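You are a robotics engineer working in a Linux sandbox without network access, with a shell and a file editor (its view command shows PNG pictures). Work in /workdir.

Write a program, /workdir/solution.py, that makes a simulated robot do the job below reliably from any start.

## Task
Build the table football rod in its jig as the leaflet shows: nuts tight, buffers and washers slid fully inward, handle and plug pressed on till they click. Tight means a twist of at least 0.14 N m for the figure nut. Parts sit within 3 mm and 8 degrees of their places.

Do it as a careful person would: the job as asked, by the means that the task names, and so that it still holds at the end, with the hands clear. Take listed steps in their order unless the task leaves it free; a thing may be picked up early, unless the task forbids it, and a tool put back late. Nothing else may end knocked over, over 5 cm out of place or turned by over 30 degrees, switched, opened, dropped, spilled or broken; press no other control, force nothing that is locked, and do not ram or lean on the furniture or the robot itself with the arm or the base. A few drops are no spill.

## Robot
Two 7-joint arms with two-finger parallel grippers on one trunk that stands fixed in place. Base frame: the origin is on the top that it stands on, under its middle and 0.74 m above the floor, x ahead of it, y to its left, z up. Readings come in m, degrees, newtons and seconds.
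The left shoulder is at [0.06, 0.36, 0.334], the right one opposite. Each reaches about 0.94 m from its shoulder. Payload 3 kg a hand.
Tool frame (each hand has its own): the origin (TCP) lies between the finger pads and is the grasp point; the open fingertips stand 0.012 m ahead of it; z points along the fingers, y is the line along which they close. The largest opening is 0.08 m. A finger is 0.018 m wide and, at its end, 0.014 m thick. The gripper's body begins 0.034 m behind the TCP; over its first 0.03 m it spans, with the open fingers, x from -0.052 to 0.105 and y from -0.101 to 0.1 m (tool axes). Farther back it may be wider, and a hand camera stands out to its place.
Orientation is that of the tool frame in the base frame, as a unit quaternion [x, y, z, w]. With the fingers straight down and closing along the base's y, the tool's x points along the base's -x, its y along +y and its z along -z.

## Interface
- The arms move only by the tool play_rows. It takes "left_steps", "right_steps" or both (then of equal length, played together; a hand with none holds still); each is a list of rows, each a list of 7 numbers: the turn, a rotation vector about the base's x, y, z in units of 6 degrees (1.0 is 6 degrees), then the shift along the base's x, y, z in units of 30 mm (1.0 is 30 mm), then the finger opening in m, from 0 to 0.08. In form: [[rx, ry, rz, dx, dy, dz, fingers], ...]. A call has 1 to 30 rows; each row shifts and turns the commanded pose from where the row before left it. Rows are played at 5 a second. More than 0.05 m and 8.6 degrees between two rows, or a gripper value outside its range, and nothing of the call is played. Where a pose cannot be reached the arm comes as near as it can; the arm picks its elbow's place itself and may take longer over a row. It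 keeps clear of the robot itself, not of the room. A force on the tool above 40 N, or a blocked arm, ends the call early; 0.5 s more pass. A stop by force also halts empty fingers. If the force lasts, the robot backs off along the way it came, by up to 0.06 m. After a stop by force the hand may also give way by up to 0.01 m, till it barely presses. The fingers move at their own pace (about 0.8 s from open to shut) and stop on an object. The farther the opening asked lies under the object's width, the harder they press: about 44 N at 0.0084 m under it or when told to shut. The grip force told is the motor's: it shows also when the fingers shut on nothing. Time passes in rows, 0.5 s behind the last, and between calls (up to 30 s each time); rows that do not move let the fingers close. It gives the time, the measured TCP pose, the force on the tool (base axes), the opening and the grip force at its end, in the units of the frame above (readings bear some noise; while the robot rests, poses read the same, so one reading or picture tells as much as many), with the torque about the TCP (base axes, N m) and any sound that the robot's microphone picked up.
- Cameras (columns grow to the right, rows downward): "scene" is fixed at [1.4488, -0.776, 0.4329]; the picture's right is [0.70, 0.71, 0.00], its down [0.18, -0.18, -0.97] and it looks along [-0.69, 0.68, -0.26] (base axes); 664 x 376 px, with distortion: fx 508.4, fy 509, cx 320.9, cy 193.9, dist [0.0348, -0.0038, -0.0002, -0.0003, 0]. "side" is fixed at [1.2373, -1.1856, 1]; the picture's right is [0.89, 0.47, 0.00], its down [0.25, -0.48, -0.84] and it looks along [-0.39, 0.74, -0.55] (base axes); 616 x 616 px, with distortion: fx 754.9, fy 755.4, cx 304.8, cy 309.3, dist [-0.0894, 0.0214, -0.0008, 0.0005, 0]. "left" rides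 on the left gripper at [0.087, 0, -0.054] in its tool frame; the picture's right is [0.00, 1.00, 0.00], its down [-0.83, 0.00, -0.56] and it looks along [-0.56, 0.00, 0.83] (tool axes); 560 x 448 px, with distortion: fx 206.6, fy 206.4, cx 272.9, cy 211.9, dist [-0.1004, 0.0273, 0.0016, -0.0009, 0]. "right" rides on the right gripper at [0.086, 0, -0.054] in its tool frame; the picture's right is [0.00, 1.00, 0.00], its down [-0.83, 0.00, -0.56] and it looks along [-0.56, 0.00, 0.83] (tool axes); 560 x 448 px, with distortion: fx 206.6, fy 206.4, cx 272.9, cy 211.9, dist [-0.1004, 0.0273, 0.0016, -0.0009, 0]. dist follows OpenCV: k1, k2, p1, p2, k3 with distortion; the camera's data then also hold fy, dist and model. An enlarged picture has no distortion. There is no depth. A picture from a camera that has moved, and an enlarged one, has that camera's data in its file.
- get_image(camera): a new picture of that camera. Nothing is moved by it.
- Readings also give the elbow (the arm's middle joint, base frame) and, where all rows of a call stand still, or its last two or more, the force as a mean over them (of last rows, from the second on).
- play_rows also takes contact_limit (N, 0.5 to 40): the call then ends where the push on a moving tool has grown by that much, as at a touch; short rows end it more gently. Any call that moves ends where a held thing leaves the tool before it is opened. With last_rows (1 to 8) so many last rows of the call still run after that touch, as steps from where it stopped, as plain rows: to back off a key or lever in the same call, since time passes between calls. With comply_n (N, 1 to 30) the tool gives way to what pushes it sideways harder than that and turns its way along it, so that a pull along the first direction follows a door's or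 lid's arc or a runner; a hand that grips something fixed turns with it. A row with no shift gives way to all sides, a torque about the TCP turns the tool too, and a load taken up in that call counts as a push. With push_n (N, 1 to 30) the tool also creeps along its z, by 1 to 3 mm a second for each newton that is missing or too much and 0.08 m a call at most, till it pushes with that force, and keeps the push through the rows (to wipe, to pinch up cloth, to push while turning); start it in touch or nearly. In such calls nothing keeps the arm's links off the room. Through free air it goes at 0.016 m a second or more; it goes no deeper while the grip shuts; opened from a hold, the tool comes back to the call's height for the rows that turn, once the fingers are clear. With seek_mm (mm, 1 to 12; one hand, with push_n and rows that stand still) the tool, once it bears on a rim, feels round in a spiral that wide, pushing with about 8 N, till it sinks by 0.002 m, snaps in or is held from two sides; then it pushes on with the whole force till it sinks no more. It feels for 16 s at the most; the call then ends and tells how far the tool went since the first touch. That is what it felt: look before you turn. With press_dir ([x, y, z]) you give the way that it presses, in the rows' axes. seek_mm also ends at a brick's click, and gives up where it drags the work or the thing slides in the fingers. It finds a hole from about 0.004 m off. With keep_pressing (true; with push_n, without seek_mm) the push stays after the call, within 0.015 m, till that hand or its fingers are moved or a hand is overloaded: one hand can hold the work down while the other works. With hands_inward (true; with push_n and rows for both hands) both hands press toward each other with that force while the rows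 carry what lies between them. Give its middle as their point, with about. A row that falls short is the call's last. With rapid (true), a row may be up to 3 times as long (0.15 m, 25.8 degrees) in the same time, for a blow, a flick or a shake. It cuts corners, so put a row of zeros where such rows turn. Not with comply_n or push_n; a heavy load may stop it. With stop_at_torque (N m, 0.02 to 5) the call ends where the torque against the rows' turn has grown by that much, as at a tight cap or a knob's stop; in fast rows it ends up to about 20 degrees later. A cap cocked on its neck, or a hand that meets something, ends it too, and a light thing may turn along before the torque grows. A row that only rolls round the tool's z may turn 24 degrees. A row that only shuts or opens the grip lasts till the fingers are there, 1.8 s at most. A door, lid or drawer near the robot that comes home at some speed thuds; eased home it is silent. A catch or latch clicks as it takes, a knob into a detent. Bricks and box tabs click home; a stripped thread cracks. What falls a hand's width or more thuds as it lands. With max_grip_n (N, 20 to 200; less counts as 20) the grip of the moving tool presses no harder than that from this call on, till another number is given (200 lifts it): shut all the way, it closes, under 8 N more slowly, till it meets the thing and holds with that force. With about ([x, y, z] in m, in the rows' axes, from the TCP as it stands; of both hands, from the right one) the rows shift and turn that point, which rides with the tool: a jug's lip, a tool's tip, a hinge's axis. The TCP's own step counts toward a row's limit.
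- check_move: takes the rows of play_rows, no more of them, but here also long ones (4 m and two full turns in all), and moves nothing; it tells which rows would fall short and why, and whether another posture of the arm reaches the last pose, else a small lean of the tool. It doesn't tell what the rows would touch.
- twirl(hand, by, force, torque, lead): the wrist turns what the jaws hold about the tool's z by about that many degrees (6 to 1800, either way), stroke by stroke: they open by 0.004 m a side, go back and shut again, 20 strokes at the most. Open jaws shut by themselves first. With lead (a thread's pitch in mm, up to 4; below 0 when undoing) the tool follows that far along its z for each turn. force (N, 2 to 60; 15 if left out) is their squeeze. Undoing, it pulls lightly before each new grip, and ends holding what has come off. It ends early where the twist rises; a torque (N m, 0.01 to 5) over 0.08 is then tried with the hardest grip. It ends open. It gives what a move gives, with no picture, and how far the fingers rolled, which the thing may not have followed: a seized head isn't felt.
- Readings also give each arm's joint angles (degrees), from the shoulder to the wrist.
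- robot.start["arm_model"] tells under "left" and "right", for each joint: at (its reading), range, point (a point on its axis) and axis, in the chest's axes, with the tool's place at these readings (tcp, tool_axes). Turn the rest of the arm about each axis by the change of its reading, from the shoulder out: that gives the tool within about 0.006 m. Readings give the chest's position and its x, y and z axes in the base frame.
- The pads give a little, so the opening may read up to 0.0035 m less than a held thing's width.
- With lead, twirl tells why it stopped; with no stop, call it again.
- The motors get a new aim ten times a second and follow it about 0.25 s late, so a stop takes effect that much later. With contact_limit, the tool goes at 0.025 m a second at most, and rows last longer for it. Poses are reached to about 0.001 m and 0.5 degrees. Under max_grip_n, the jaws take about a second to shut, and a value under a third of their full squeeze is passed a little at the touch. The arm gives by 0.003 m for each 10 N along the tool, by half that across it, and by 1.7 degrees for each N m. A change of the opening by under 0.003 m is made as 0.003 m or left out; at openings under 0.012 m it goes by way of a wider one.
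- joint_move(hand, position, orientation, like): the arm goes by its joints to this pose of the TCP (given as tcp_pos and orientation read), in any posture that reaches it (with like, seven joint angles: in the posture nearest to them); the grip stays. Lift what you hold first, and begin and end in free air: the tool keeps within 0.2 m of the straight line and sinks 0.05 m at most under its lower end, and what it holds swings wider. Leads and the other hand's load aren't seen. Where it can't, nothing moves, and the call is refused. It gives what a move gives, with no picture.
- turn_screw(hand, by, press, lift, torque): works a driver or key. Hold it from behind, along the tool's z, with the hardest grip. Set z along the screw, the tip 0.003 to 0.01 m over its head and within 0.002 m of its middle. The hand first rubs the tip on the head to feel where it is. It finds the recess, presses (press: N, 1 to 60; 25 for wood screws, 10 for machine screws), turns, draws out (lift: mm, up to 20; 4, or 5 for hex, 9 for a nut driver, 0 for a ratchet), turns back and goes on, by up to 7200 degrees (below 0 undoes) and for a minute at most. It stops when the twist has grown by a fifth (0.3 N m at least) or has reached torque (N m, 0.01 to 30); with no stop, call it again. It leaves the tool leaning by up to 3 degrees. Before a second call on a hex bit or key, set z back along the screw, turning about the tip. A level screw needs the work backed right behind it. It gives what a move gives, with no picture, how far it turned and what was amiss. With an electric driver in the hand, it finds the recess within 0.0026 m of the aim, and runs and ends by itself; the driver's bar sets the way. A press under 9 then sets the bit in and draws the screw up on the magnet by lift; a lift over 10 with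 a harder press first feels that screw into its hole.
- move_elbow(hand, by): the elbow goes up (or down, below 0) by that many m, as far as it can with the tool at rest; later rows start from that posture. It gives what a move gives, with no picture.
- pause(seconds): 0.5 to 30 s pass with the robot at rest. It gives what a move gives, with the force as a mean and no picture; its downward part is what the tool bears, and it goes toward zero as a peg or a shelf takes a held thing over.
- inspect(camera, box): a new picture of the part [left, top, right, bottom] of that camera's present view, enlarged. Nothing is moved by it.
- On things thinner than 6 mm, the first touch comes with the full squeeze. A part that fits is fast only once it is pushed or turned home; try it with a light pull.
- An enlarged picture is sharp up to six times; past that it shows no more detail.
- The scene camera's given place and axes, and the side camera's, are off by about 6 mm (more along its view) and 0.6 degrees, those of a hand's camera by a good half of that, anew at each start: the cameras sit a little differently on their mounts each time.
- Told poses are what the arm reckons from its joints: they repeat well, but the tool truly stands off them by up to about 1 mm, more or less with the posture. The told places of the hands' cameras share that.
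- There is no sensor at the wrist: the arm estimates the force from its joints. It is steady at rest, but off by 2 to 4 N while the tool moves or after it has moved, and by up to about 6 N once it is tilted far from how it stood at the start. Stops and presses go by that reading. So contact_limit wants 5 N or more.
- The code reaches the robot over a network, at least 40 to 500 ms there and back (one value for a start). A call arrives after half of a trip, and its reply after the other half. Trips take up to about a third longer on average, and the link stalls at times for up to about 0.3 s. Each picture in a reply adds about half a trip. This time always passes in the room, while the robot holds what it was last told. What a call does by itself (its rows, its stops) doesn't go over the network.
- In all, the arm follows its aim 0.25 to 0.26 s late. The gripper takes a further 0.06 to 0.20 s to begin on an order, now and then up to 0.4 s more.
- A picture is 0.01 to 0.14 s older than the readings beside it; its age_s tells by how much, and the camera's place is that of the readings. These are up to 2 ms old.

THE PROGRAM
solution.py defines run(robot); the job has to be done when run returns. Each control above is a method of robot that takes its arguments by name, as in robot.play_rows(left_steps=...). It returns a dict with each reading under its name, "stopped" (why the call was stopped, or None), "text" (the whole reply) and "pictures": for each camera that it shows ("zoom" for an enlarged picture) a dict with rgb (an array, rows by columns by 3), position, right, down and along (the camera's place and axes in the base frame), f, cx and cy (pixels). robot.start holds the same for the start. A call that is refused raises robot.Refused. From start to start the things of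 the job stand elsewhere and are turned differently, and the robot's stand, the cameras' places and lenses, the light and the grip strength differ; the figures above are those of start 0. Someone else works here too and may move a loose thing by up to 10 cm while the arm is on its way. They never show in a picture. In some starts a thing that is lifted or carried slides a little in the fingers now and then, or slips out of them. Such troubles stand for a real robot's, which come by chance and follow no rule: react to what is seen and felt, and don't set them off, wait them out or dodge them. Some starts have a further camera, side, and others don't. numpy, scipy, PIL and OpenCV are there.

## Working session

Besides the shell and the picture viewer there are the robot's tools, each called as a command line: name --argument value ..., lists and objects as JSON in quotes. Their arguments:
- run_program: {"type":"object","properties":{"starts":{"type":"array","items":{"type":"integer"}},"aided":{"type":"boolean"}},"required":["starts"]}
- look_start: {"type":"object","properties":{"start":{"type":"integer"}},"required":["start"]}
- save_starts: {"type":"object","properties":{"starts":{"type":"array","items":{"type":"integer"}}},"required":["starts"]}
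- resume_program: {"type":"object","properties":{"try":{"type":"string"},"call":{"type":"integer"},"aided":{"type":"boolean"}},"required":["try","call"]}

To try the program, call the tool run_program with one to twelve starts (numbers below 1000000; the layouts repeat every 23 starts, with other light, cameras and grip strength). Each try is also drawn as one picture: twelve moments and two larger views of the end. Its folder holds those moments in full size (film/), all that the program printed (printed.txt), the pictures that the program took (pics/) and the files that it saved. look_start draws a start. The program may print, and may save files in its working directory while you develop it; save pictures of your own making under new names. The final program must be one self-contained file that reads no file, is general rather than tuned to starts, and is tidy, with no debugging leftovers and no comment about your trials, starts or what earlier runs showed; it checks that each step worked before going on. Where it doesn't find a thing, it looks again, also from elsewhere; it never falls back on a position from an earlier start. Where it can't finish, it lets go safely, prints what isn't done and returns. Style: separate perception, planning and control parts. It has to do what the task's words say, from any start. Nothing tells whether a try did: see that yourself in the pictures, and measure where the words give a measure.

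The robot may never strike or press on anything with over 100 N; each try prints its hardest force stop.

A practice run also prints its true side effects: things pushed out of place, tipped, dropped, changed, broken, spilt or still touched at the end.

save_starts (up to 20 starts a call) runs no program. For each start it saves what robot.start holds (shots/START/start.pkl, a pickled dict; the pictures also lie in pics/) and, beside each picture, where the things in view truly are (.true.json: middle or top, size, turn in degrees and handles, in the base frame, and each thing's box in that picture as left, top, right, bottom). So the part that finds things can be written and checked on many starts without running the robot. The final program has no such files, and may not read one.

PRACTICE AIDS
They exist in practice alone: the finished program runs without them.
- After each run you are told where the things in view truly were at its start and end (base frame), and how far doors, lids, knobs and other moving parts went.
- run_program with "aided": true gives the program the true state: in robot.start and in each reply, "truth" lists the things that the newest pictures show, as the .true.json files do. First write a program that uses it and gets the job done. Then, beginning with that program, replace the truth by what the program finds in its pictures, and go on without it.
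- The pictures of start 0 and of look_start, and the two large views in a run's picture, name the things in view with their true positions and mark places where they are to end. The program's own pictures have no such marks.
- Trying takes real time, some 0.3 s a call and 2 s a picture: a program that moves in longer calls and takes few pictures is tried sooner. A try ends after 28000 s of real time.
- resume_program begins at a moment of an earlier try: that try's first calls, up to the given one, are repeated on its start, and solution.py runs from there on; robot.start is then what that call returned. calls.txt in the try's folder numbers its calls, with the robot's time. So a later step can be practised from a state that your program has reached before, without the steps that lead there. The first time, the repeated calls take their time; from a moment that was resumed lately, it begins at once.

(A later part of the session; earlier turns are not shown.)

```bash
cd /workdir && rm -f fit*.jpg && cat src/d_control.py && sed -n 1,260p src/e_task.py
```

```text
# ============================================================================
# Control
# ============================================================================

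ROW_SHIFT, ROW_TURN, ROW_GRID, ROWS_PER_CALL = 30 * MM, 6.0, 0.1 * MM, 30
TRAVEL, CARRY, NEAR, CREEP = 40 * MM, 25 * MM, 5 * MM, 1 * MM
WIDE_OPEN = 80 * MM
WRIST_MIDDLE = -45.0
WRIST_BEHIND, WRIST_ASIDE, WRIST_REACH = 207 * MM, 88 * MM, 700 * MM
SWING_HEIGHT = 0.17


@dataclass
class Load:
    """A held part: its pose in the tool frame, the grip on it and the pose from which it was taken."""
    kind: Kind
    pose: np.ndarray
    grip: Grip
    taken: np.ndarray


class Arm:
    """One arm with its hand camera. Keeps track of the commanded pose, from which the rows count."""

    def __init__(self, robot, name, readings):
        self.robot, self.name, self.readings = robot, name, readings
        self.side = 1 if name == "left" else -1
        self.aim, self.doubt = self.pose, 0.3
        self.opening, self.load, self.heard, self.failures = WIDE_OPEN, None, "", []
        self.lens = robot.start["pictures"][name]
        camera = np.eye(4)
        axes = np.c_[self.lens["right"], self.lens["down"], self.lens["along"]]
        camera[:3, :3], camera[:3, 3] = Rotation.from_matrix(axes).as_matrix(), self.lens["position"]
        self.mount = inverse(self.pose) @ camera
        self.shoulder = np.add(readings["chest position"], readings["arm_model"][name]["point"][0])

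    @property
    def pose(self):
        pose = shift(*self.readings[self.name + "_tcp_pos"])
        pose[:3, :3] = Rotation.from_quat(self.readings[self.name + "_orientation"]).as_matrix()
        return pose

    @property
    def gap(self):
        return self.readings[self.name + "_finger_gap"]

    @property
    def force(self):
        return np.array(self.readings[self.name + "_contact_force"])

    def bearing(self, tool):
        return bearing(origin(tool) - self.shoulder)

    def reaches(self, tool):
        x, y, z = apply(inverse(tool), self.shoulder)
        return np.hypot(np.hypot(x, y) - WRIST_ASIDE, z + WRIST_BEHIND) < WRIST_REACH

    def has_failed_at(self, tool):
        """Whether an earlier grip from about this tool pose came to nothing."""
        return any(is_near(tool, failure, 5 * MM, 10) for failure in self.failures)

    def wrist_turn(self, tool):
        """How far from the middle of its range the last joint stands at this tool pose, with the elbow up."""
        return wrapped(self.side * (tool_yaw(tool) - self.bearing(tool)) - WRIST_MIDDLE)

    def yaw(self, tool):
        """The tool's yaw, counted within the wrist's range."""
        return self.bearing(tool) + self.side * (self.wrist_turn(tool) + WRIST_MIDDLE)

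    def steps_to(self, goal, pace):
        """How many rows the way from the commanded pose to the goal takes."""
        gap = difference(goal, self.aim)
        swing = max(abs(self.yaw(goal) - self.yaw(self.aim)), length(gap[3:]))
        return int(max(1, np.ceil(length(gap[:3]) / pace), np.ceil(swing / min(7.5, 1.0 + 300 * pace))))

    def rows_through(self, poses):
        """Rows that lead the commanded pose through the poses."""
        rows = []
        for pose in poses:
            step = difference(pose, self.aim)
            step = np.r_[np.round(step[:3] / ROW_GRID) * ROW_GRID, np.round(step[3:], 2)]
            self.aim = shift(*(origin(self.aim) + step[:3])) @ turn(*step[3:]) @ shift(*-origin(self.aim)) @ self.aim
            rows.append([*(step[3:] / ROW_TURN).tolist(), *(step[:3] / ROW_SHIFT).tolist(), float(self.opening)])
        return rows

    def rows_to(self, goal, count):
        """Rows along a straight line, with the yaw going the way that the wrist allows."""
        start, yaws = self.aim, (self.yaw(self.aim), self.yaw(goal))
        leans = [turn(z=-yaw) @ shift(*-origin(pose)) @ pose for yaw, pose in zip(yaws, (start, goal))]
        lean_change = rotation_vector(leans[1] @ inverse(leans[0]))
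        return self.rows_through(
            shift(*((1 - t) * origin(start) + t * origin(goal))) @ turn(z=(1 - t) * yaws[0] + t * yaws[1])
            @ turn(*(t * lean_change)) @ leans[0] for t in np.arange(1, count + 1) / count)

    def still_rows(self, count):
        return [[0.0] * 6 + [float(self.opening)]] * count

    def note(self, reply):
        self.readings.update(reply)
        self.heard += str(reply.get("heard") or "")
        return reply

    def lose_aim(self):
        """After a stop the commanded pose is wherever the robot left it."""
        self.aim, self.doubt = self.pose, 25.0

    def play(self, rows, **limits):
        return play({self: rows}, **limits)

    def trust_reading(self):
        """At rest in free air the reading scatters about the commanded pose, so it tells where that is."""
        gain = self.doubt / (self.doubt + 1.0)
        step = gain * difference(self.pose, self.aim)
        self.aim = shift(*(origin(self.aim) + step[:3])) @ turn(*step[3:]) @ shift(*-origin(self.aim)) @ self.aim
        self.doubt = self.doubt * (1 - gain) + 0.02

    def move(self, *goals, pace=TRAVEL, settle=4):
        move({self: goals}, pace, settle)

    def swing(self, goal):
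        """Goes to the goal by the joints, into the posture with the elbow up."""
        if self.aim[2, 3] < SWING_HEIGHT - 2 * MM:
            self.move(at_height(self.aim, SWING_HEIGHT), settle=0)
        posture = [-self.side * self.bearing(goal), 10, 0, 135, 0, 40, self.wrist_turn(goal) + WRIST_MIDDLE]
        reply = self.note(self.robot.joint_move(
            hand=self.name, position=origin(goal).tolist(), like=[float(angle) for angle in posture],
            orientation=Rotation.from_matrix(goal[:3, :3]).as_quat().tolist()))
        if reply["stopped"]:
            self.lose_aim()
            raise Trouble(f"a move was stopped: {reply['stopped']}")
        self.aim, self.doubt = goal, 1.0

    def travel(self, goal, height, pace=TRAVEL):
        """Goes to the goal by way of that height. Rows wind the arm up in time, so long empty ways go by the joints."""
        if not self.load and (length(origin(goal) - origin(self.aim)) > 0.2
                              or abs(self.readings[self.name + "_joint angles"][2]) > 45):
            with contextlib.suppress(self.robot.Refused):
                self.swing(at_height(goal, max(goal[2, 3], SWING_HEIGHT)))
        over = [at_height(pose, height) for pose in (self.aim, goal) if pose[2, 3] < height - 2 * MM]
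        self.move(*over, goal, pace=pace)

    def feel(self, goal, pace, limit):
        """Goes toward the goal till the push has grown by the limit; returns why it stopped, or None."""
        return play(rows_along({self: [goal]}, pace, 2), contact_limit=limit)

    def set_fingers(self, opening):
        self.opening = float(np.clip(opening, 0, WIDE_OPEN))
        self.play(self.still_rows(3))

    def holds(self, grip):
        squeezes = self.readings[self.name + "_finger_force"] > 1.5
        return squeezes and -4.5 * MM < self.gap - grip.width < 1.5 * MM + grip.slack

    def let_go(self, width):
        self.load = None
        self.set_fingers(width + 10 * MM)

    def press(self, way, travel, force):
        """Pushes on along the way in short steps, up to that force; returns whether something clicked."""
        self.heard, start, unloaded = "", self.aim, self.force
        for distance in np.arange(1.5 * MM, travel, 1.5 * MM):
            stopped = play(rows_along({self: [moved(start, distance * way)]}, CREEP, 2))
            if self.clicked or stopped or (unloaded - self.force) @ way > force:
                break
        self.move(moved(self.aim, (origin(self.pose) - origin(self.aim)) @ way * way), pace=NEAR)
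        return self.clicked

    @property
    def clicked(self):
        return "snap" in self.heard or "click" in self.heard

    def twirl(self, angle, torque):
        """Turns a nut down; returns whether the twist has reached the torque."""
        reply = self.note(self.robot.twirl(hand=self.name, by=float(np.clip(angle, 6, 1800)), force=40,
                                           torque=torque, lead=THREAD_PITCH / MM))
        self.opening = float(np.clip(self.gap, 0, WIDE_OPEN))
        self.lose_aim()
        return "torque asked" in (reply["stopped"] or "")

    def picture(self):
        picture = self.robot.get_image(camera=self.name)["pictures"][self.name]
        return View(picture, self.pose, self.mount, self.gap)

    def close_up(self, points, margin=8):
        """An enlarged picture of the part of the view in which the points lie."""
        whole = View(self.lens, self.pose, self.mount, self.gap)
        pixels = whole.project(points)
        low = np.clip(pixels.min(axis=0) - margin, 0, whole.size - 24)
        high = np.clip(pixels.max(axis=0) + margin, low + 20, whole.size - 1)
        reply = self.robot.inspect(camera=self.name, box=[int(v) for v in (*low, *high)])
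        return View(reply["pictures"]["zoom"], self.pose, self.mount, self.gap)


def rows_along(ways, pace, settle):
    """For each arm, rows through its goals; the arms keep in step."""
    rows = {arm: [] for arm in ways}
    for goals in zip(*ways.values()):
        count = max(arm.steps_to(goal, pace) for arm, goal in zip(ways, goals))
        for arm, goal in zip(ways, goals):
            rows[arm] += arm.rows_to(goal, count)
    return {arm: rows[arm] + arm.still_rows(settle) for arm in ways}


def play(rows, **limits):
    """Plays each arm's rows; returns why they were stopped, or None."""
    lead = next(iter(rows))
    for first in range(0, len(rows[lead]), ROWS_PER_CALL):
        steps = {arm.name + "_steps": rows[arm][first:first + ROWS_PER_CALL] for arm in rows}
        reply = lead.note(lead.robot.play_rows(**steps, **limits))
        if reply["stopped"]:
            for arm in rows:
                arm.lose_aim()
            return reply["stopped"]
    return None


def move(ways, pace=TRAVEL, settle=4):
    """Moves each arm through free air along its goals."""
    stopped = play(rows_along(ways, pace, settle))
    if stopped:
        raise Trouble(f"a move was stopped: {stopped}")
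    for arm in ways:
        if not is_near(arm.pose, arm.aim, 8 * MM, 3):
            arm.lose_aim()
            raise Trouble(f"the {arm.name} arm fell short of its goal")
        if settle:
            arm.trust_reading()


# ============================================================================
# Task
# ============================================================================

# How far a part may be from where it is expected: along and about the base's x, y and z.
IN_JIG = (1.5 * MM, 1.5 * MM, 0.3 * MM, 0.1, 0.1, 1.0)
IN_SPACE = (1.5 * MM, 2 * MM, 1.5 * MM, 0.3, 0.1, 0.5)
UNSEATED = (2 * MM, 2 * MM, 2 * MM, 2.0, 2.0, 2.0)
ON_ROD = (0.7 * MM, 6 * MM, 0.3 * MM, 1.0, 0.1, 1.0)
ON_STUD = (0.5 * MM, 0.5 * MM, 4 * MM, 0.5, 0.5, 1.0)

# Spots from which the bench is surveyed: ahead of and to the left of the jig's middle.
SURVEY_SPOTS = ((0.035, 0.255), (0.035, -0.185), (0.035, 0.05), (0.11, 0.38), (0.11, -0.3), (-0.05, 0.2), (-0.05, -0.2))
TOUCH = 6.0
NUT_TORQUES = (0.21, 0.16)


class Worker:
    """Looking and handling, with two arms at one bench."""

    def __init__(self, robot):
        readings = dict(robot.start)
        self.robot = robot
        self.right, self.left = self.arms = [Arm(robot, name, readings) for name in ("right", "left")]
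        self.bench = None
        self.setbacks = (Trouble, robot.Refused, cv2.error, ValueError, LookupError)

    def arm_at(self, *poses):
        return self.left if sum(pose[1, 3] for pose in poses) > 0 else self.right

    def park(self, arm):
        rest = tool_down((0.45, 0.52 * arm.side, 0.28))
        if length(origin(arm.aim) - origin(rest)) > 0.02:
            arm.travel(rest, 0.16)

    def use(self, arm):
        """Gets the other arm out of this arm's way."""
        self.park(self.left if arm is self.right else self.right)
        return arm

    # ---- looking ----

    def close_up(self, arm, kind, pose, margin):
        points = apply(pose, kind.points)
        return arm.close_up(np.vstack([points + offset for offset in margin * np.vstack([np.eye(3), -np.eye(3)])]))

    def measure(self, arm, kind, guess, spread, search=5 * MM, covers=(), views=()):
        """The pose of a part that is expected near the guess, from a close-up and any earlier views."""
        if arm.load and arm.load.kind is not ROD:
            covers = [*covers, Part(arm.load.kind, arm.pose @ arm.load.pose)]
        views = [*views, self.close_up(arm, kind, guess, search).behind(covers)]
        pose, share = fit_pose(views, [*kind.shape, *kind.stand], guess, spread, search)
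        if share < 0.45:
            raise Trouble(f"the {kind.name} is not where it was expected")
        return pose

    def confirm(self, arm, part):
        """Renews a loose part's pose from over it, and in doubt from two sides; returns whether it lies as expected."""
        bench, kind, expected = self.bench, part.kind, part.pose
        view = self.close_up(arm, kind, expected, 8 * MM).behind(bench.neighbours(part) + bench.rods)
        part.pose, share = fit_lying([view], kind, expected, 8 * MM)
        if share > (0.45 if part.studied else 0.75):
            if kind is NUT:
                part.pose = right_way_round(view, kind, part.pose)
            return np.abs(apply(part.pose, kind.points) - apply(expected, kind.points)).max() < 3 * MM
        bench.loose.remove(part)
        seen = self.look_closer(Part(kind, expected))
        if seen is None:
            raise Trouble(f"the {kind.name} is not where it was expected")
        bench.loose.append(seen)
        return False

    def look_down(self, arm, yaw, target):
        height = self.bench.clear_height
        self.use(arm).travel(camera_over(arm, yaw, target, height), height, CARRY if arm.load else TRAVEL)

    def locate(self, arm, kind, guess):
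        """The pose of a fitted part from two views, which also tell its height."""
        self.look_down(arm, -90 * arm.side, origin(guess) + (40 * MM, 0, 0))
        first = self.close_up(arm, kind, guess, 6 * MM)
        self.look_down(arm, -90 * arm.side, origin(guess) - (40 * MM, 0, 0))
        return self.measure(arm, kind, guess, IN_SPACE, views=[first])

    def look_at_load(self, arm):
        """Renews the held part's pose in the tool frame; returns its pose in the base frame."""
        load = arm.load
        if not arm.holds(load.grip):
            raise Trouble(f"the {load.kind.name} has slipped out of the fingers")
        held = held_pose(self.close_up(arm, load.kind, arm.pose @ load.pose, 10 * MM), load.kind, load.pose)
        if held is None:
            raise Trouble(f"the {load.kind.name} does not show in the fingers as it should")
        load.pose = held
        return arm.pose @ held

    def calibrate_on_jig(self, arm):
        """Finds the outer nest on the arm's side, and by it how the arm's camera sits; returns the nest's place."""
        for x, y in ((0.49, 0.17), (0.55, 0.05), (0.45, 0.32)):
            self.use(arm).travel(survey_pose(arm, x, y * arm.side), 0.16)
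            seen = Chart(arm.picture(), 0.01).sightings([NEST], 0.7)
            if len(seen) >= 2:
                nest, views = max(seen, key=lambda part: arm.side * part.pose[1, 3]).pose, []
                for pose in calibration_poses(arm, nest):
                    arm.move(pose)
                    views.append(arm.close_up(apply(nest, box((-38, 38), (-32, 32), (-22, 14)))))
                mount, nest, share = calibrate(views, nest)
                if share > 0.4:
                    arm.mount = mount
                    return origin(nest)
        raise Trouble("the jig was not found")

    def find_jig(self):
        right, left = (self.calibrate_on_jig(arm) for arm in self.arms)
        if abs(length(left - right) - 2 * NEST_PITCH) > 4 * MM:
            raise Trouble("the nests do not stand as the jig's do")
        self.bench = Bench(levelled(through(right, left)))

    def chart(self, view, parts, cue=None):
        """The chart of a view, without the jig, what is fitted in it and these parts.

        Red and brass are telling colours: in search of one of them, only what has that colour is left out.
        """
        bench = self.bench
        parts = [part for part in bench.nests + bench.fitted + parts
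                 if cue not in ("red", "brass") or part.kind.cue == cue]
        return Chart(view, bench.mat, [points for part in parts for points in part.outlines], bench.plate.outlines[0])

    def survey(self, ahead, aside):
        """Looks down on a strip of the bench and renews what is known of it; returns the view."""
        bench = self.bench
        x, y, _ = origin(bench.jig) + (ahead, aside, 0)
        arm = self.use(self.arm_at(shift(x, y)))
        arm.opening = WIDE_OPEN
        arm.travel(survey_pose(arm, x, y), bench.clear_height)
        view = arm.picture()

        def shown(parts, least):
            for seen in parts:
                if abs(seen.pose[1, 3] - y) < 0.26:
                    part = recognised(self.close_up(arm, seen.kind, seen.pose, 14 * MM), seen, bench.mat, least)
                    if part:
                        yield part

        bench.loose = [part for part in bench.loose if abs(part.pose[1, 3] - y) >= 0.26] + [*shown(bench.loose, 0.7)]
        if bench.lacks(ROD):
            bench.loose += itertools.islice(shown(self.chart(view, []).sightings([ROD]), 0.55), 1)
        for part in shown(self.chart(view, bench.loose).sightings([FRONT, HANDLE, PLUG, NUT, BUFFER, WASHER]), 0.55):
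            bench.add_found(part)
        bench.note_ground(self.chart(view, bench.all_of(ROD)), y)
        return view

    def look_closer(self, seen):
        """The part, however it lies, that shows from two sides near a sighting; or None."""
        bench, arm, views = self.bench, self.use(self.arm_at(seen.pose)), []
        for yaw in (0, -90 * arm.side):
            arm.travel(viewpoint(arm.mount, seen.middle, yaw, 25, 0.2), bench.clear_height)
            views.append(self.close_up(arm, seen.kind, seen.pose, 38 * MM).behind(bench.rods))
        return found_astray(views, seen, bench.mat + np.array([10, 32, 54]) * MM, bench.known)

    def clues(self, kind, views):
        """Where a missing part may be: at faint sightings in the views, and under where it left the hand."""
        for view in views:
            yield from self.chart(view, self.bench.loose, kind.cue).sightings([kind], 0.25)[:2]
        if kind in self.bench.fallen:
            yield Part(kind, at_height(self.bench.fallen[kind], self.bench.mat + 25 * MM))

    def survey_bench(self):
        """Surveys both halves of the bench and, while a part is missing, looks closer and from more spots."""
        bench, views = self.bench, [self.survey(*SURVEY_SPOTS[0])]
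        for spot in SURVEY_SPOTS[1:]:
            views.append(self.survey(*spot))
            for kind in [kind for kind in COUNTS if kind is not ROD]:
                clues = self.clues(kind, views)
                while bench.lacks(kind) and (seen := next(clues, None)):
                    bench.add_found(self.look_closer(seen))
            if not any(map(bench.lacks, COUNTS)):
                return
            views = []

    def loose_parts(self, kind):
        if not self.bench.all_of(kind):
            raise Trouble(f"no {kind.name} was found")
        return self.bench.all_of(kind)

    # ---- handling ----

    def hover(self, tool):
        """The pose over a tool pose at the bench from which the hand looks before it goes down."""
        return at_height(tool, max(self.bench.mat + 55 * MM, tool[2, 3] + 35 * MM))

    def take(self, arm, part, grip, tool, opening, out):
        """Grips a loose part and lifts it off; returns False instead where it lies otherwise than was planned for."""
        bench, kind, expected = self.bench, part.kind, part.pose
        arm.opening = opening
        try:
            self.use(arm).travel(self.hover(tool), bench.clear_height)
            if not self.confirm(arm, part):
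                return False
            tool = part.pose @ inverse(expected) @ tool
            self.grasp(arm, kind, grip, tool)
        except Trouble:
            arm.failures.append(tool)
            raise
        bench.loose.remove(part)
        pose = spun_toward(kind, part.pose, -tool[:3, 2])
        arm.load, arm.heard = Load(kind, inverse(tool) @ pose, grip, moved(pose, out)), ""
        free = moved(tool, out)
        arm.move(raised(tool, MM), raised(free, MM), raised(free, 15 * MM), pace=3 * MM, settle=0)
        return True

    def grasp(self, arm, kind, grip, tool):
        arm.move(raised(self.hover(tool), -7 * MM), pace=NEAR, settle=0)
        if arm.feel(tool, 3 * MM, TOUCH + 2) and arm.pose[2, 3] > tool[2, 3] + 1.5 * MM:
            raise Trouble(f"the fingers met something on the way to the {kind.name}")
        arm.set_fingers(grip.width - grip.squeeze)
        if not arm.holds(grip):
            raise Trouble(f"the fingers missed the {kind.name}")

    def fetch(self, kind, seat, arm=None, keyed=True):
        """Takes a loose part of that kind for the seat; returns the arm that holds it."""
        bench, grips, later = self.bench, fitting_grips(kind), seat if keyed else None
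        for _ in range(10):
            parts = in_turn(bench, self.loose_parts(kind), arm.side if arm else -1)
            parts = parts[:1] if arm or bench.lies_on_something(parts[0]) else parts
            for part in parts:
                hand = arm or self.arm_at(part.pose, seat)
                way = way_to_take(bench, hand, part, grips, later)
                if way:
                    break
            if way and self.take(hand, part, *way):
                return hand
            if not (way or self.set_aside(parts + bench.neighbours(parts[0])) or self.drag_out(parts[0])):
                break
        raise Trouble(f"no {kind.name} can be gripped")

    def set_aside(self, parts):
        """Sets out to lay one of the parts where the hand can take it for fitting; returns whether there is a way."""
        for part in parts:
            arm = self.arm_at(part.pose)
            way = way_to_take(self.bench, arm, part, shifting_grips(part.kind))
            if way:
                if self.take(arm, part, *way):
                    self.lay_down(arm, free_place(self.bench, arm))
                return True
        return False

    def drag_out(self, part):
        """Draws a part that cannot be gripped into more room, with a fingertip; returns whether there is a way."""
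        bench, arm = self.bench, self.arm_at(part.pose)
        way = way_to_drag(bench, arm, part)
        if way:
            tool, by = way
            arm.opening = WIDE_OPEN
            arm.failures.append(tool)
            self.use(arm).travel(self.hover(tool), bench.clear_height)
            arm.feel(raised(tool, -4 * MM), 2 * MM, TOUCH)
            if arm.pose[2, 3] < tool[2, 3] + 2 * MM:
                arm.move(raised(arm.aim, -1.5 * MM), pace=CREEP, settle=0)
                arm.feel(moved(arm.aim, by), 2 * MM, 3 * TOUCH)
```

```bash
cd /workdir && sed -n 260,670p src/e_task.py
```

```text
                arm.feel(moved(arm.aim, by), 2 * MM, 3 * TOUCH)
            arm.move(self.hover(arm.aim), pace=NEAR)
            bench.loose.remove(part)
            bench.add_found(self.look_closer(Part(part.kind, moved(part.pose, by / 2))))
        return bool(way)

    def lay_down(self, arm, place):
        """Lays the held part at that place or, without one, back where it was taken."""
        bench, load = self.bench, arm.load
        place = load.taken if place is None else place
        tool = release_pose(load, place)
        arm.travel(self.hover(tool), bench.clear_height + max(0, tool[2, 3] - bench.mat - 15 * MM), CARRY)
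        with contextlib.suppress(Trouble):
            self.look_at_load(arm)
        tool = release_pose(load, place)
        arm.move(raised(tool, 20 * MM), pace=NEAR, settle=0)
        arm.feel(tool, 2 * MM, TOUCH)
        arm.let_go(max(load.grip.width, arm.gap))
        arm.move(drawn_back(arm.aim), self.hover(drawn_back(arm.aim)), pace=NEAR)
        bench.loose.append(Part(load.kind, place))
        self.confirm(arm, bench.loose[-1])

    def tool_for(self, arm, pose):
        """The tool pose that gives the held part this pose."""
        tool = pose @ inverse(arm.load.pose)
        if lean(tool) > 20 + length(arm.load.grip.slant):
            raise Trouble(f"the {arm.load.kind.name} has swung too far in the fingers")
        return tool

    def insert(self, arm, entry, way, depth, step):
        """Leads the held part along the way through the entry pose and that much deeper.

        Where it meets something it tries again beside, step by step. Returns the offset that worked.
        """
        start = self.tool_for(arm, moved(entry, -6 * MM * way))
        arm.travel(at_height(start, self.bench.clear_height), self.bench.clear_height, CARRY)
        if arm.feel(start, NEAR, 2.5 * TOUCH):
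            raise Trouble(f"something lies in the way of the {arm.load.kind.name}")
        for aside in search_pattern(way, step):
            self.look_at_load(arm)
            start = self.tool_for(arm, moved(entry, aside - 4 * MM * way))
            arm.move(start, pace=NEAR)
            arm.feel(moved(start, (depth + 4 * MM) * way), CREEP, TOUCH)
            with contextlib.suppress(Trouble):
                if (origin(self.look_at_load(arm)) - origin(entry)) @ way > depth - 2 * MM:
                    return aside
            arm.move(moved(start, -2 * MM * way), pace=2 * MM)
        raise Trouble(f"the {arm.load.kind.name} does not go on")

    def leave(self, arm, kind, pose):
        """Lets go of a part that has been put on, and rises off it."""
        self.bench.fitted.append(Part(kind, pose))
        arm.let_go(arm.load.grip.width)
        arm.move(raised(arm.aim, 35 * MM), pace=2 * NEAR)

    def get_behind(self, arm, face, opening):
        """Puts the fingers on the rod's axis just outside of that face, ready to push it."""
        arm.opening = opening + (14 * MM if opening else 0)
        tool = tool_down(apply(face, (0, FINGER_EDGE + 5 * MM, 3 * MM)), heading(face) - 90)
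        self.use(arm).travel(raised(tool, 28 * MM), self.bench.clear_height)
        if arm.feel(tool, 3 * MM, TOUCH + 2):
            raise Trouble("the fingers met something beside the rod")
        arm.set_fingers(opening)

    def put_down(self):
        """Lays back what is still held and lifts the hands clear."""
        if all(arm.load for arm in self.arms):
            for arm in self.arms:
                self.catch_rod(arm)
            self.lay_rod_back()
        for arm in self.arms:
            with contextlib.suppress(Trouble):
                if arm.load and arm.holds(arm.load.grip):
                    self.lay_down(arm, None if tilt(arm.load.taken) < 5 else free_place(self.bench, arm))
        self.lift_hands()

    def recover(self):
        self.put_down()
        if self.bench:
            self.survey_bench()

    def catch_rod(self, arm):
        """If the rod has dropped out of this hand, gropes for it downward till it lies well between the pads."""
        grip, lowest = arm.load.grip, self.bench.mat + 14 * MM
        catches, touched = 2 if arm.holds(grip) else 0, False
        while catches < 2 and not touched and arm.aim[2, 3] > lowest + MM:
            arm.set_fingers(44 * MM)
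            touched = arm.feel(at_height(arm.aim, max(arm.aim[2, 3] - 7 * MM, lowest)), 3 * MM, TOUCH + 2)
            arm.set_fingers(grip.width - grip.squeeze)
            catches += arm.holds(grip)

    def lay_rod_back(self):
        height = max(arm.aim[2, 3] for arm in self.arms) + 35 * MM
        tools = {arm: arm.load.taken @ inverse(arm.load.pose) for arm in self.arms}
        move({arm: [at_height(arm.aim, height), at_height(tool, height), raised(tool, 20 * MM)]
              for arm, tool in tools.items()}, 2 * NEAR)
        play(rows_along({arm: [tool] for arm, tool in tools.items()}, 2 * MM, 2), contact_limit=TOUCH)
        self.let_rod_go()

    def let_rod_go(self):
        for arm in self.arms:
            arm.load, arm.opening = None, 30 * MM
        play({arm: arm.still_rows(3) for arm in self.arms})
        move({arm: [raised(arm.aim, 45 * MM)] for arm in self.arms}, 2 * NEAR)

    def lift_hands(self):
        for arm in self.arms:
            if arm.load:
                self.bench.fallen[arm.load.kind], arm.load = arm.pose @ arm.load.pose, None
            if arm.aim[2, 3] < 0.12:
                arm.let_go(arm.gap)
                arm.move(at_height(arm.aim, 0.12), pace=2 * NEAR)


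class Job(Worker):
    """The leaflet's steps."""

    def steps(self):
        sides = ((-1, "right"), (1, "left"))
        steps = [("finding the jig", self.find_jig), ("finding the parts", self.survey_bench)]
        steps += [(f"figure back {k + 1}", partial(self.fit_back, k)) for k in range(3)]
        steps += [("rod", self.fit_rod)]
        steps += [(f"figure front {k + 1}", partial(self.fit_front, k)) for k in range(3)]
        for k in range(3):
            steps += [(f"nut {k + 1}", partial(self.put_nut_on, k)), (f"tightening nut {k + 1}", partial(self.tighten, k))]
        for kind, (side, name) in itertools.product((BUFFER, WASHER), sides):
            steps += [(f"{name} {kind.name}", partial(self.put_ring_on, kind, side)),
                      (f"sliding the {name} {kind.name} in", partial(self.slide_in, kind, side))]
        steps += [("handle", self.put_handle_on), ("pressing the handle on", partial(self.press_home, HANDLE)),
                  ("plug", self.put_plug_in), ("pressing the plug in", partial(self.press_home, PLUG))]
        return steps + [(f"checking the {name} rings", partial(self.slide_in, WASHER, side)) for side, name in sides]

    def attempt(self, name, step, tries=6):
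        """Does a step; after a setback it is done anew, unless its part has been put on already."""
        before = self.progress
        for setbacks in range(tries):
            try:
                if setbacks:
                    self.recover()
                if self.progress == before:
                    step()
                return True
            except self.setbacks as trouble:
                print(f"{name}: {trouble}")
        return False

    @property
    def progress(self):
        return len(self.bench.fitted) if self.bench else 0

    def do(self):
        steps = self.steps()
        while steps and self.attempt(*steps[0]):
            steps.pop(0)
        for leave_off in (self.put_down, self.lift_hands, *(partial(self.park, arm) for arm in self.arms)):
            with contextlib.suppress(*self.setbacks):
                leave_off()
        print("Not done: " + ", ".join(name for name, _ in steps) if steps else "The rod is built.")

    # ---- figures and rod ----

    def make_way(self):
        """Moves aside the fronts that could not be gripped any more once the rod and the figures lie in the jig."""
        bench = self.bench
        for _ in range(15):
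            relief = bench.relief_with_figures(bench.all_of(FRONT, BACK))
            hindered = [part for part in bench.all_of(FRONT) if not any(ways_in(
                relief, self.arm_at(part.pose), fitting_grips(FRONT), part.pose, bench.seat(1)))]
            if not self.set_aside(hindered):
                return

    def check_seated(self, arm, shape):
        """Checks the figure half that was put in last. If it does not sit, it counts as a loose part again."""
        part, seen = self.bench.fitted.pop(), None
        with contextlib.suppress(Trouble):
            seen = Part(part.kind, self.measure(arm, shape, part.pose, UNSEATED))
        if not part.is_seated_as(seen):
            seen = self.look_closer(part)
        if not part.is_seated_as(seen):
            self.bench.add_found(seen)
            raise Trouble(f"the {part.kind.name} does not sit in its place")
        self.bench.fitted.append(part)

    def fit_back(self, k):
        bench = self.bench
        if k == 2:
            self.make_way()
        arm = self.fetch(BACK, bench.seat(k))
        self.look_down(arm, tool_yaw(bench.seat(k) @ inverse(arm.load.pose)), origin(bench.seat(k)))
        seat = self.measure(arm, NEST, bench.nests[k].pose, IN_JIG) @ SEAT_IN_NEST
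        self.insert(arm, raised(seat, 7 * MM), DOWN, 7.5 * MM, 1.2 * MM)
        self.leave(arm, BACK, seat)
        self.check_seated(arm, BACK)

    def fit_front(self, k):
        bench = self.bench
        arm = self.fetch(FRONT, bench.seat(k))
        self.look_down(arm, tool_yaw(bench.seat(k) @ inverse(arm.load.pose)), origin(bench.seat(k)))
        seat = self.measure(arm, BACK, bench.seat(k), IN_JIG, covers=[Part(ROD_PIECE, bench.seat(k))])
        self.insert(arm, raised(seat, STUD_TIP), DOWN, 7 * MM, 0.8 * MM)
        arm.feel(self.tool_for(arm, raised(seat, -0.5 * MM)), 2 * MM, TOUCH)
        self.leave(arm, FRONT, seat)
        self.check_seated(arm, FIGURE)

    def see_hole(self, arm, guess):
        mouth = cross_hole(arm.close_up(apply(guess, box((-14, 14), (-14, 14), (6, 7)))), guess)
        if mouth is None:
            raise Trouble("a hole of the rod does not show")
        return mouth

    def take_rod(self):
        """Grips the rod with both hands, each so that its camera looks down on an outer hole."""
        bench, grip = self.bench, GRIPS[ROD]
        part = self.loose_parts(ROD)[0]
        rod = levelled(part.pose @ inverse(BAND_FROM_MIDDLE_HOLE))

        def tools(height):
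            return {arm: [tool_down(apply(rod, (0, arm.side * (NEST_PITCH + 76 * MM), 3 * MM + height)),
                                    heading(rod) + 90 * arm.side)] for arm in self.arms}

        for arm, (tool,) in tools(40 * MM).items():
            arm.opening = 30 * MM
            arm.travel(at_height(tool, 0.16), 0.16)
        move(tools(40 * MM))
        mouths = [self.see_hole(arm, rod @ shift(y=arm.side * NEST_PITCH)) for arm in self.arms]
        if abs(length(mouths[1] - mouths[0]) - 2 * NEST_PITCH) > 3 * MM:
            raise Trouble("the rod's holes do not show where they belong")
        rod = at_height(through(*mouths), rod[2, 3])
        move(tools(25 * MM), NEAR, settle=0)
        if play(rows_along(tools(0), 3 * MM, 2), contact_limit=TOUCH + 2):
            raise Trouble("the fingers met something on the way to the rod")
        for arm in self.arms:
            arm.opening = grip.width - grip.squeeze
        play({arm: arm.still_rows(3) for arm in self.arms})
        if not all(arm.holds(grip) for arm in self.arms):
            raise Trouble("the fingers missed the rod")
        bench.loose.remove(part)
        for arm in self.arms:
            arm.load = Load(ROD, inverse(arm.pose) @ rod, grip, rod)
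        move(tools(20 * MM), NEAR, settle=0)

    def look_at_rod(self):
        """Renews the held rod's pose from the places of the two holes; returns it."""
        if not all(arm.holds(arm.load.grip) for arm in self.arms):
            raise Trouble("the rod has slipped out of the fingers")
        known = self.right.pose @ self.right.load.pose
        rod = through(*(apply(arm.pose, (0, 0, 3 * MM)) for arm in self.arms))
        offset = apply(inverse(rod), origin(known))[1]
        rod = rod @ shift(y=offset) @ turn(y=rotation_vector(inverse(rod) @ known)[1])
        holes = [rod @ shift(y=arm.side * NEST_PITCH) for arm in self.arms]
        misses = [apply(inverse(hole), self.see_hole(arm, hole)) for arm, hole in zip(self.arms, holes)]
        aside = np.mean(misses, axis=0)[0]
        roll = rotation_vector(inverse(through(*map(origin, holes))) @ rod)[1] + np.degrees(np.arctan(aside / (6.8 * MM)))
        rod = through(*(apply(hole, (x - aside, y, 0)) for hole, (x, y, _) in zip(holes, misses))) @ turn(y=roll)
        for arm in self.arms:
            arm.load.pose = inverse(arm.pose) @ rod
        return rod

    def fit_rod(self):
        bench = self.bench

        def holding(rod):
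            return {arm: [rod @ inverse(arm.load.pose)] for arm in self.arms}

        self.make_way()
        self.take_rod()
        seat, hover = bench.seat(1), STUD_TIP + 12 * MM
        move(holding(at_height(self.right.load.taken, seat[2, 3] + hover + 6 * MM)), 2 * NEAR, settle=0)
        move(holding(raised(seat, hover + 6 * MM)), 2 * NEAR)
        for aside in search_pattern(DOWN, 0.7 * MM):
            for _ in range(4):
                rod = self.look_at_rod()
                seat = through(*(origin(self.measure(arm, BACK, bench.seat(1 + arm.side), IN_JIG, covers=[
                    Part(ROD_PIECE, rod @ shift(y=arm.side * NEST_PITCH))])) for arm in self.arms))
                miss = difference(rod, moved(raised(seat, hover), aside))
                if length(miss[:2]) < 0.5 * MM and abs(miss[2]) < 2 * MM and abs(miss[4]) < 2 and abs(miss[5]) < 0.15:
                    break
                move(holding(moved(raised(seat, hover), aside)), NEAR)
            if not play(rows_along(holding(moved(raised(seat, 20 * MM), aside)), CREEP, 2), contact_limit=TOUCH + 1):
                play(rows_along(holding(raised(seat, -0.5 * MM)), 2 * MM, 2), contact_limit=TOUCH + 1)
                if all((arm.pose @ arm.load.pose)[2, 3] < seat[2, 3] + 2.5 * MM for arm in self.arms):
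                    self.let_rod_go()
                    bench.fitted.append(Part(ROD, seat @ BAND_FROM_MIDDLE_HOLE))
                    return
            move(holding(moved(raised(seat, hover), aside)), 2 * MM)
        raise Trouble("the rod does not go over the studs")

    # ---- nuts ----

    def put_nut_on(self, k):
        bench = self.bench
        arm = self.fetch(NUT, bench.seat(k), keyed=False)
        yaw = -90 * arm.side
        self.look_down(arm, yaw, origin(bench.seat(k)))
        seat = self.measure(arm, FIGURE, bench.seat(k), IN_JIG)
        entry = shift(*origin(seat)) @ shift(z=STUD_TIP) @ turn(z=heading(arm.pose @ arm.load.pose))
        self.insert(arm, entry, DOWN, 4.7 * MM, 0.8 * MM)
        bench.fitted.append(Part(NUT, raised(seat, HALF_THICKNESS)))
        arm.let_go(arm.load.grip.width)

    def tighten(self, k):
        """Turns the nut down till it sits on the figure and the twist has reached the torque twice in a row."""
        bench, grip = self.bench, GRIPS[NUT]
        seat = shift(*origin(bench.seat(k))) @ shift(z=HALF_THICKNESS)
        arm = self.use(min(self.arms, key=lambda arm: length(origin(arm.aim) - origin(seat))))
        nut, tight, slips = raised(seat, 4 * MM), 0, 0
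        if length(origin(arm.aim) - origin(nut)) > 25 * MM:
            arm.opening = grip.width + 12 * MM
            arm.travel(tool_down(origin(nut) + (0, 0, 25 * MM), -90 * arm.side), bench.clear_height)
        for _ in range(10):
            nut = self.measure(arm, NUT, nut, ON_STUD)
            left = nut[2, 3] - seat[2, 3]
            if tight >= 2 and left < (0.3 + 0.35 * tight) * MM:
                arm.move(raised(arm.aim, 30 * MM), pace=2 * NEAR)
                return
            arm.move(tool_down(origin(nut) + (0, 0, 15.5 * MM), tool_yaw(arm.aim)), pace=2 * MM)
            reached = arm.twirl(360 * max(left, 0) / THREAD_PITCH + 240, NUT_TORQUES[0 if slips < 2 else 1])
            tight, slips = tight + 1 if reached else 0, slips + (not reached and left < 0.4 * MM)
        raise Trouble("the nut does not get tight")

    # ---- what goes on the rod's ends ----

    def rod_end(self, arm):
        """The pose of the rod's end on the arm's side, with y outward."""
        bench, side = self.bench, arm.side
        figure = origin(self.locate(arm, FIGURE, bench.seat(1 + side)))
        end = bench.outward(side, ROD_ENDS[side])
        if side < 0:
            return moved(end, figure - origin(bench.seat(0)))
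        band = origin(self.locate(arm, ROD, bench.seat(1) @ BAND_FROM_MIDDLE_HOLE))
        return moved(through(figure, band), (figure - band) / 2) @ shift(y=ROD_ENDS[side] - NEST_PITCH)

    def put_ring_on(self, kind, side):
        arm, seat = self.arm_at(shift(y=side)), self.bench.ring_seat(kind, side)
        end = self.rod_end(arm)
        self.fetch(kind, end, arm, keyed=False)
        if arm.load.pose[0, 1] < 0:
            arm.load.pose, arm.load.taken = (pose @ turn(z=180) for pose in (arm.load.pose, arm.load.taken))
        self.insert(arm, end @ shift(y=HALF_LENGTHS[kind]), -end[:3, 1], 8 * MM, 1.2 * MM)
        overhang = -apply(inverse(arm.load.pose), FINGER_POINTS)[:, 1].min() - HALF_LENGTHS[kind]
        stand_off = max(0, overhang + 1.3 * MM)
        goal = end @ shift(y=apply(inverse(end), origin(seat))[1] + stand_off)
        arm.feel(self.tool_for(arm, goal), NEAR, TOUCH + 2)
        self.leave(arm, kind, arm.pose @ arm.load.pose)

    def slide_in(self, kind, side):
        """Pushes a ring inward, with the fingers astride the rod, till it is seen at its seat."""
        arm, seat = self.arm_at(shift(y=side)), self.bench.ring_seat(kind, side)
        ring = next(part for part in self.bench.fitted if part.kind is kind and side * part.pose[1, 3] > 0)
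        for pushes in range(4):
            guess = seat @ shift(y=apply(inverse(seat), origin(ring.pose))[1], z=-0.6 * MM)
            self.look_down(arm, -90 * side, origin(guess))
            ring.pose = self.measure(arm, kind, guess, ON_ROD, 8 * MM, [Part(ROD_PIECE, guess)])
            across, short, _ = apply(inverse(seat), origin(ring.pose))
            if short < (1.1 + 0.3 * pushes) * MM:
                return
            self.get_behind(arm, seat @ shift(across, short + HALF_LENGTHS[kind]), 18 * MM)
            arm.feel(moved(arm.aim, -(short + 5 * MM) * seat[:3, 1]), 2 * MM, TOUCH)
            arm.move(moved(arm.aim, 4 * MM * seat[:3, 1]), pace=2 * MM, settle=0)
            arm.move(raised(arm.aim, 30 * MM), pace=NEAR, settle=0)
            ring.pose = seat
        raise Trouble(f"the {kind.name} does not slide fully in")

    def put_handle_on(self):
        arm = self.left
        end = self.rod_end(arm)
        entry, way = end @ shift(y=HALF_LENGTHS[HANDLE]), -end[:3, 1]
        self.fetch(HANDLE, entry, arm)
        self.insert(arm, entry, way, 8 * MM, 1.2 * MM)
        arm.feel(self.tool_for(arm, moved(entry, (HANDLE_BORE - 2 * MM) * way)), 2 * MM, TOUCH + 2)
        self.press_in_grip(arm, way)

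    def put_plug_in(self):
        arm = self.left
        handle = next(part for part in self.bench.fitted if part.kind is HANDLE)
        handle.pose = self.locate(arm, HANDLE, handle.pose)
        entry, way = handle.pose @ shift(y=HALF_LENGTHS[HANDLE] + SPIGOT), -handle.pose[:3, 1]
        self.fetch(PLUG, entry, arm)
        self.insert(arm, entry, way, 6 * MM, 1.2 * MM)
        self.press_in_grip(arm, way)

    def press_in_grip(self, arm, way):
        """Presses the held part home, as hard as a grip can be trusted to, and lets go of it."""
        arm.press(way, 16 * MM, 16)
        pose = arm.pose @ arm.load.pose
        self.leave(arm, arm.load.kind, self.bench.outward(1, apply(inverse(self.bench.seat(1)), origin(pose))[1]))

    def press_home(self, kind):
        """Unless the part has clicked in the grip, pushes on its end with the shut fingers till it does."""
        arm = self.left
        part = next(part for part in self.bench.fitted if part.kind is kind)
        if not arm.clicked:
            part.pose = self.locate(arm, kind, part.pose)
            self.get_behind(arm, part.pose @ shift(y=kind.points[:, 1].max()), 0.0)
            arm.feel(moved(arm.aim, -4 * MM * part.pose[:3, 1]), CREEP, TOUCH)
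            clicked = arm.press(-part.pose[:3, 1], 26 * MM, 32)
            arm.move(moved(arm.aim, 6 * MM * part.pose[:3, 1]), pace=2 * MM)
            arm.move(raised(arm.aim, 35 * MM), pace=2 * NEAR)
            if not clicked:
                raise Trouble(f"the {kind.name} has not clicked")


def run(robot):
    Job(robot).do()
```

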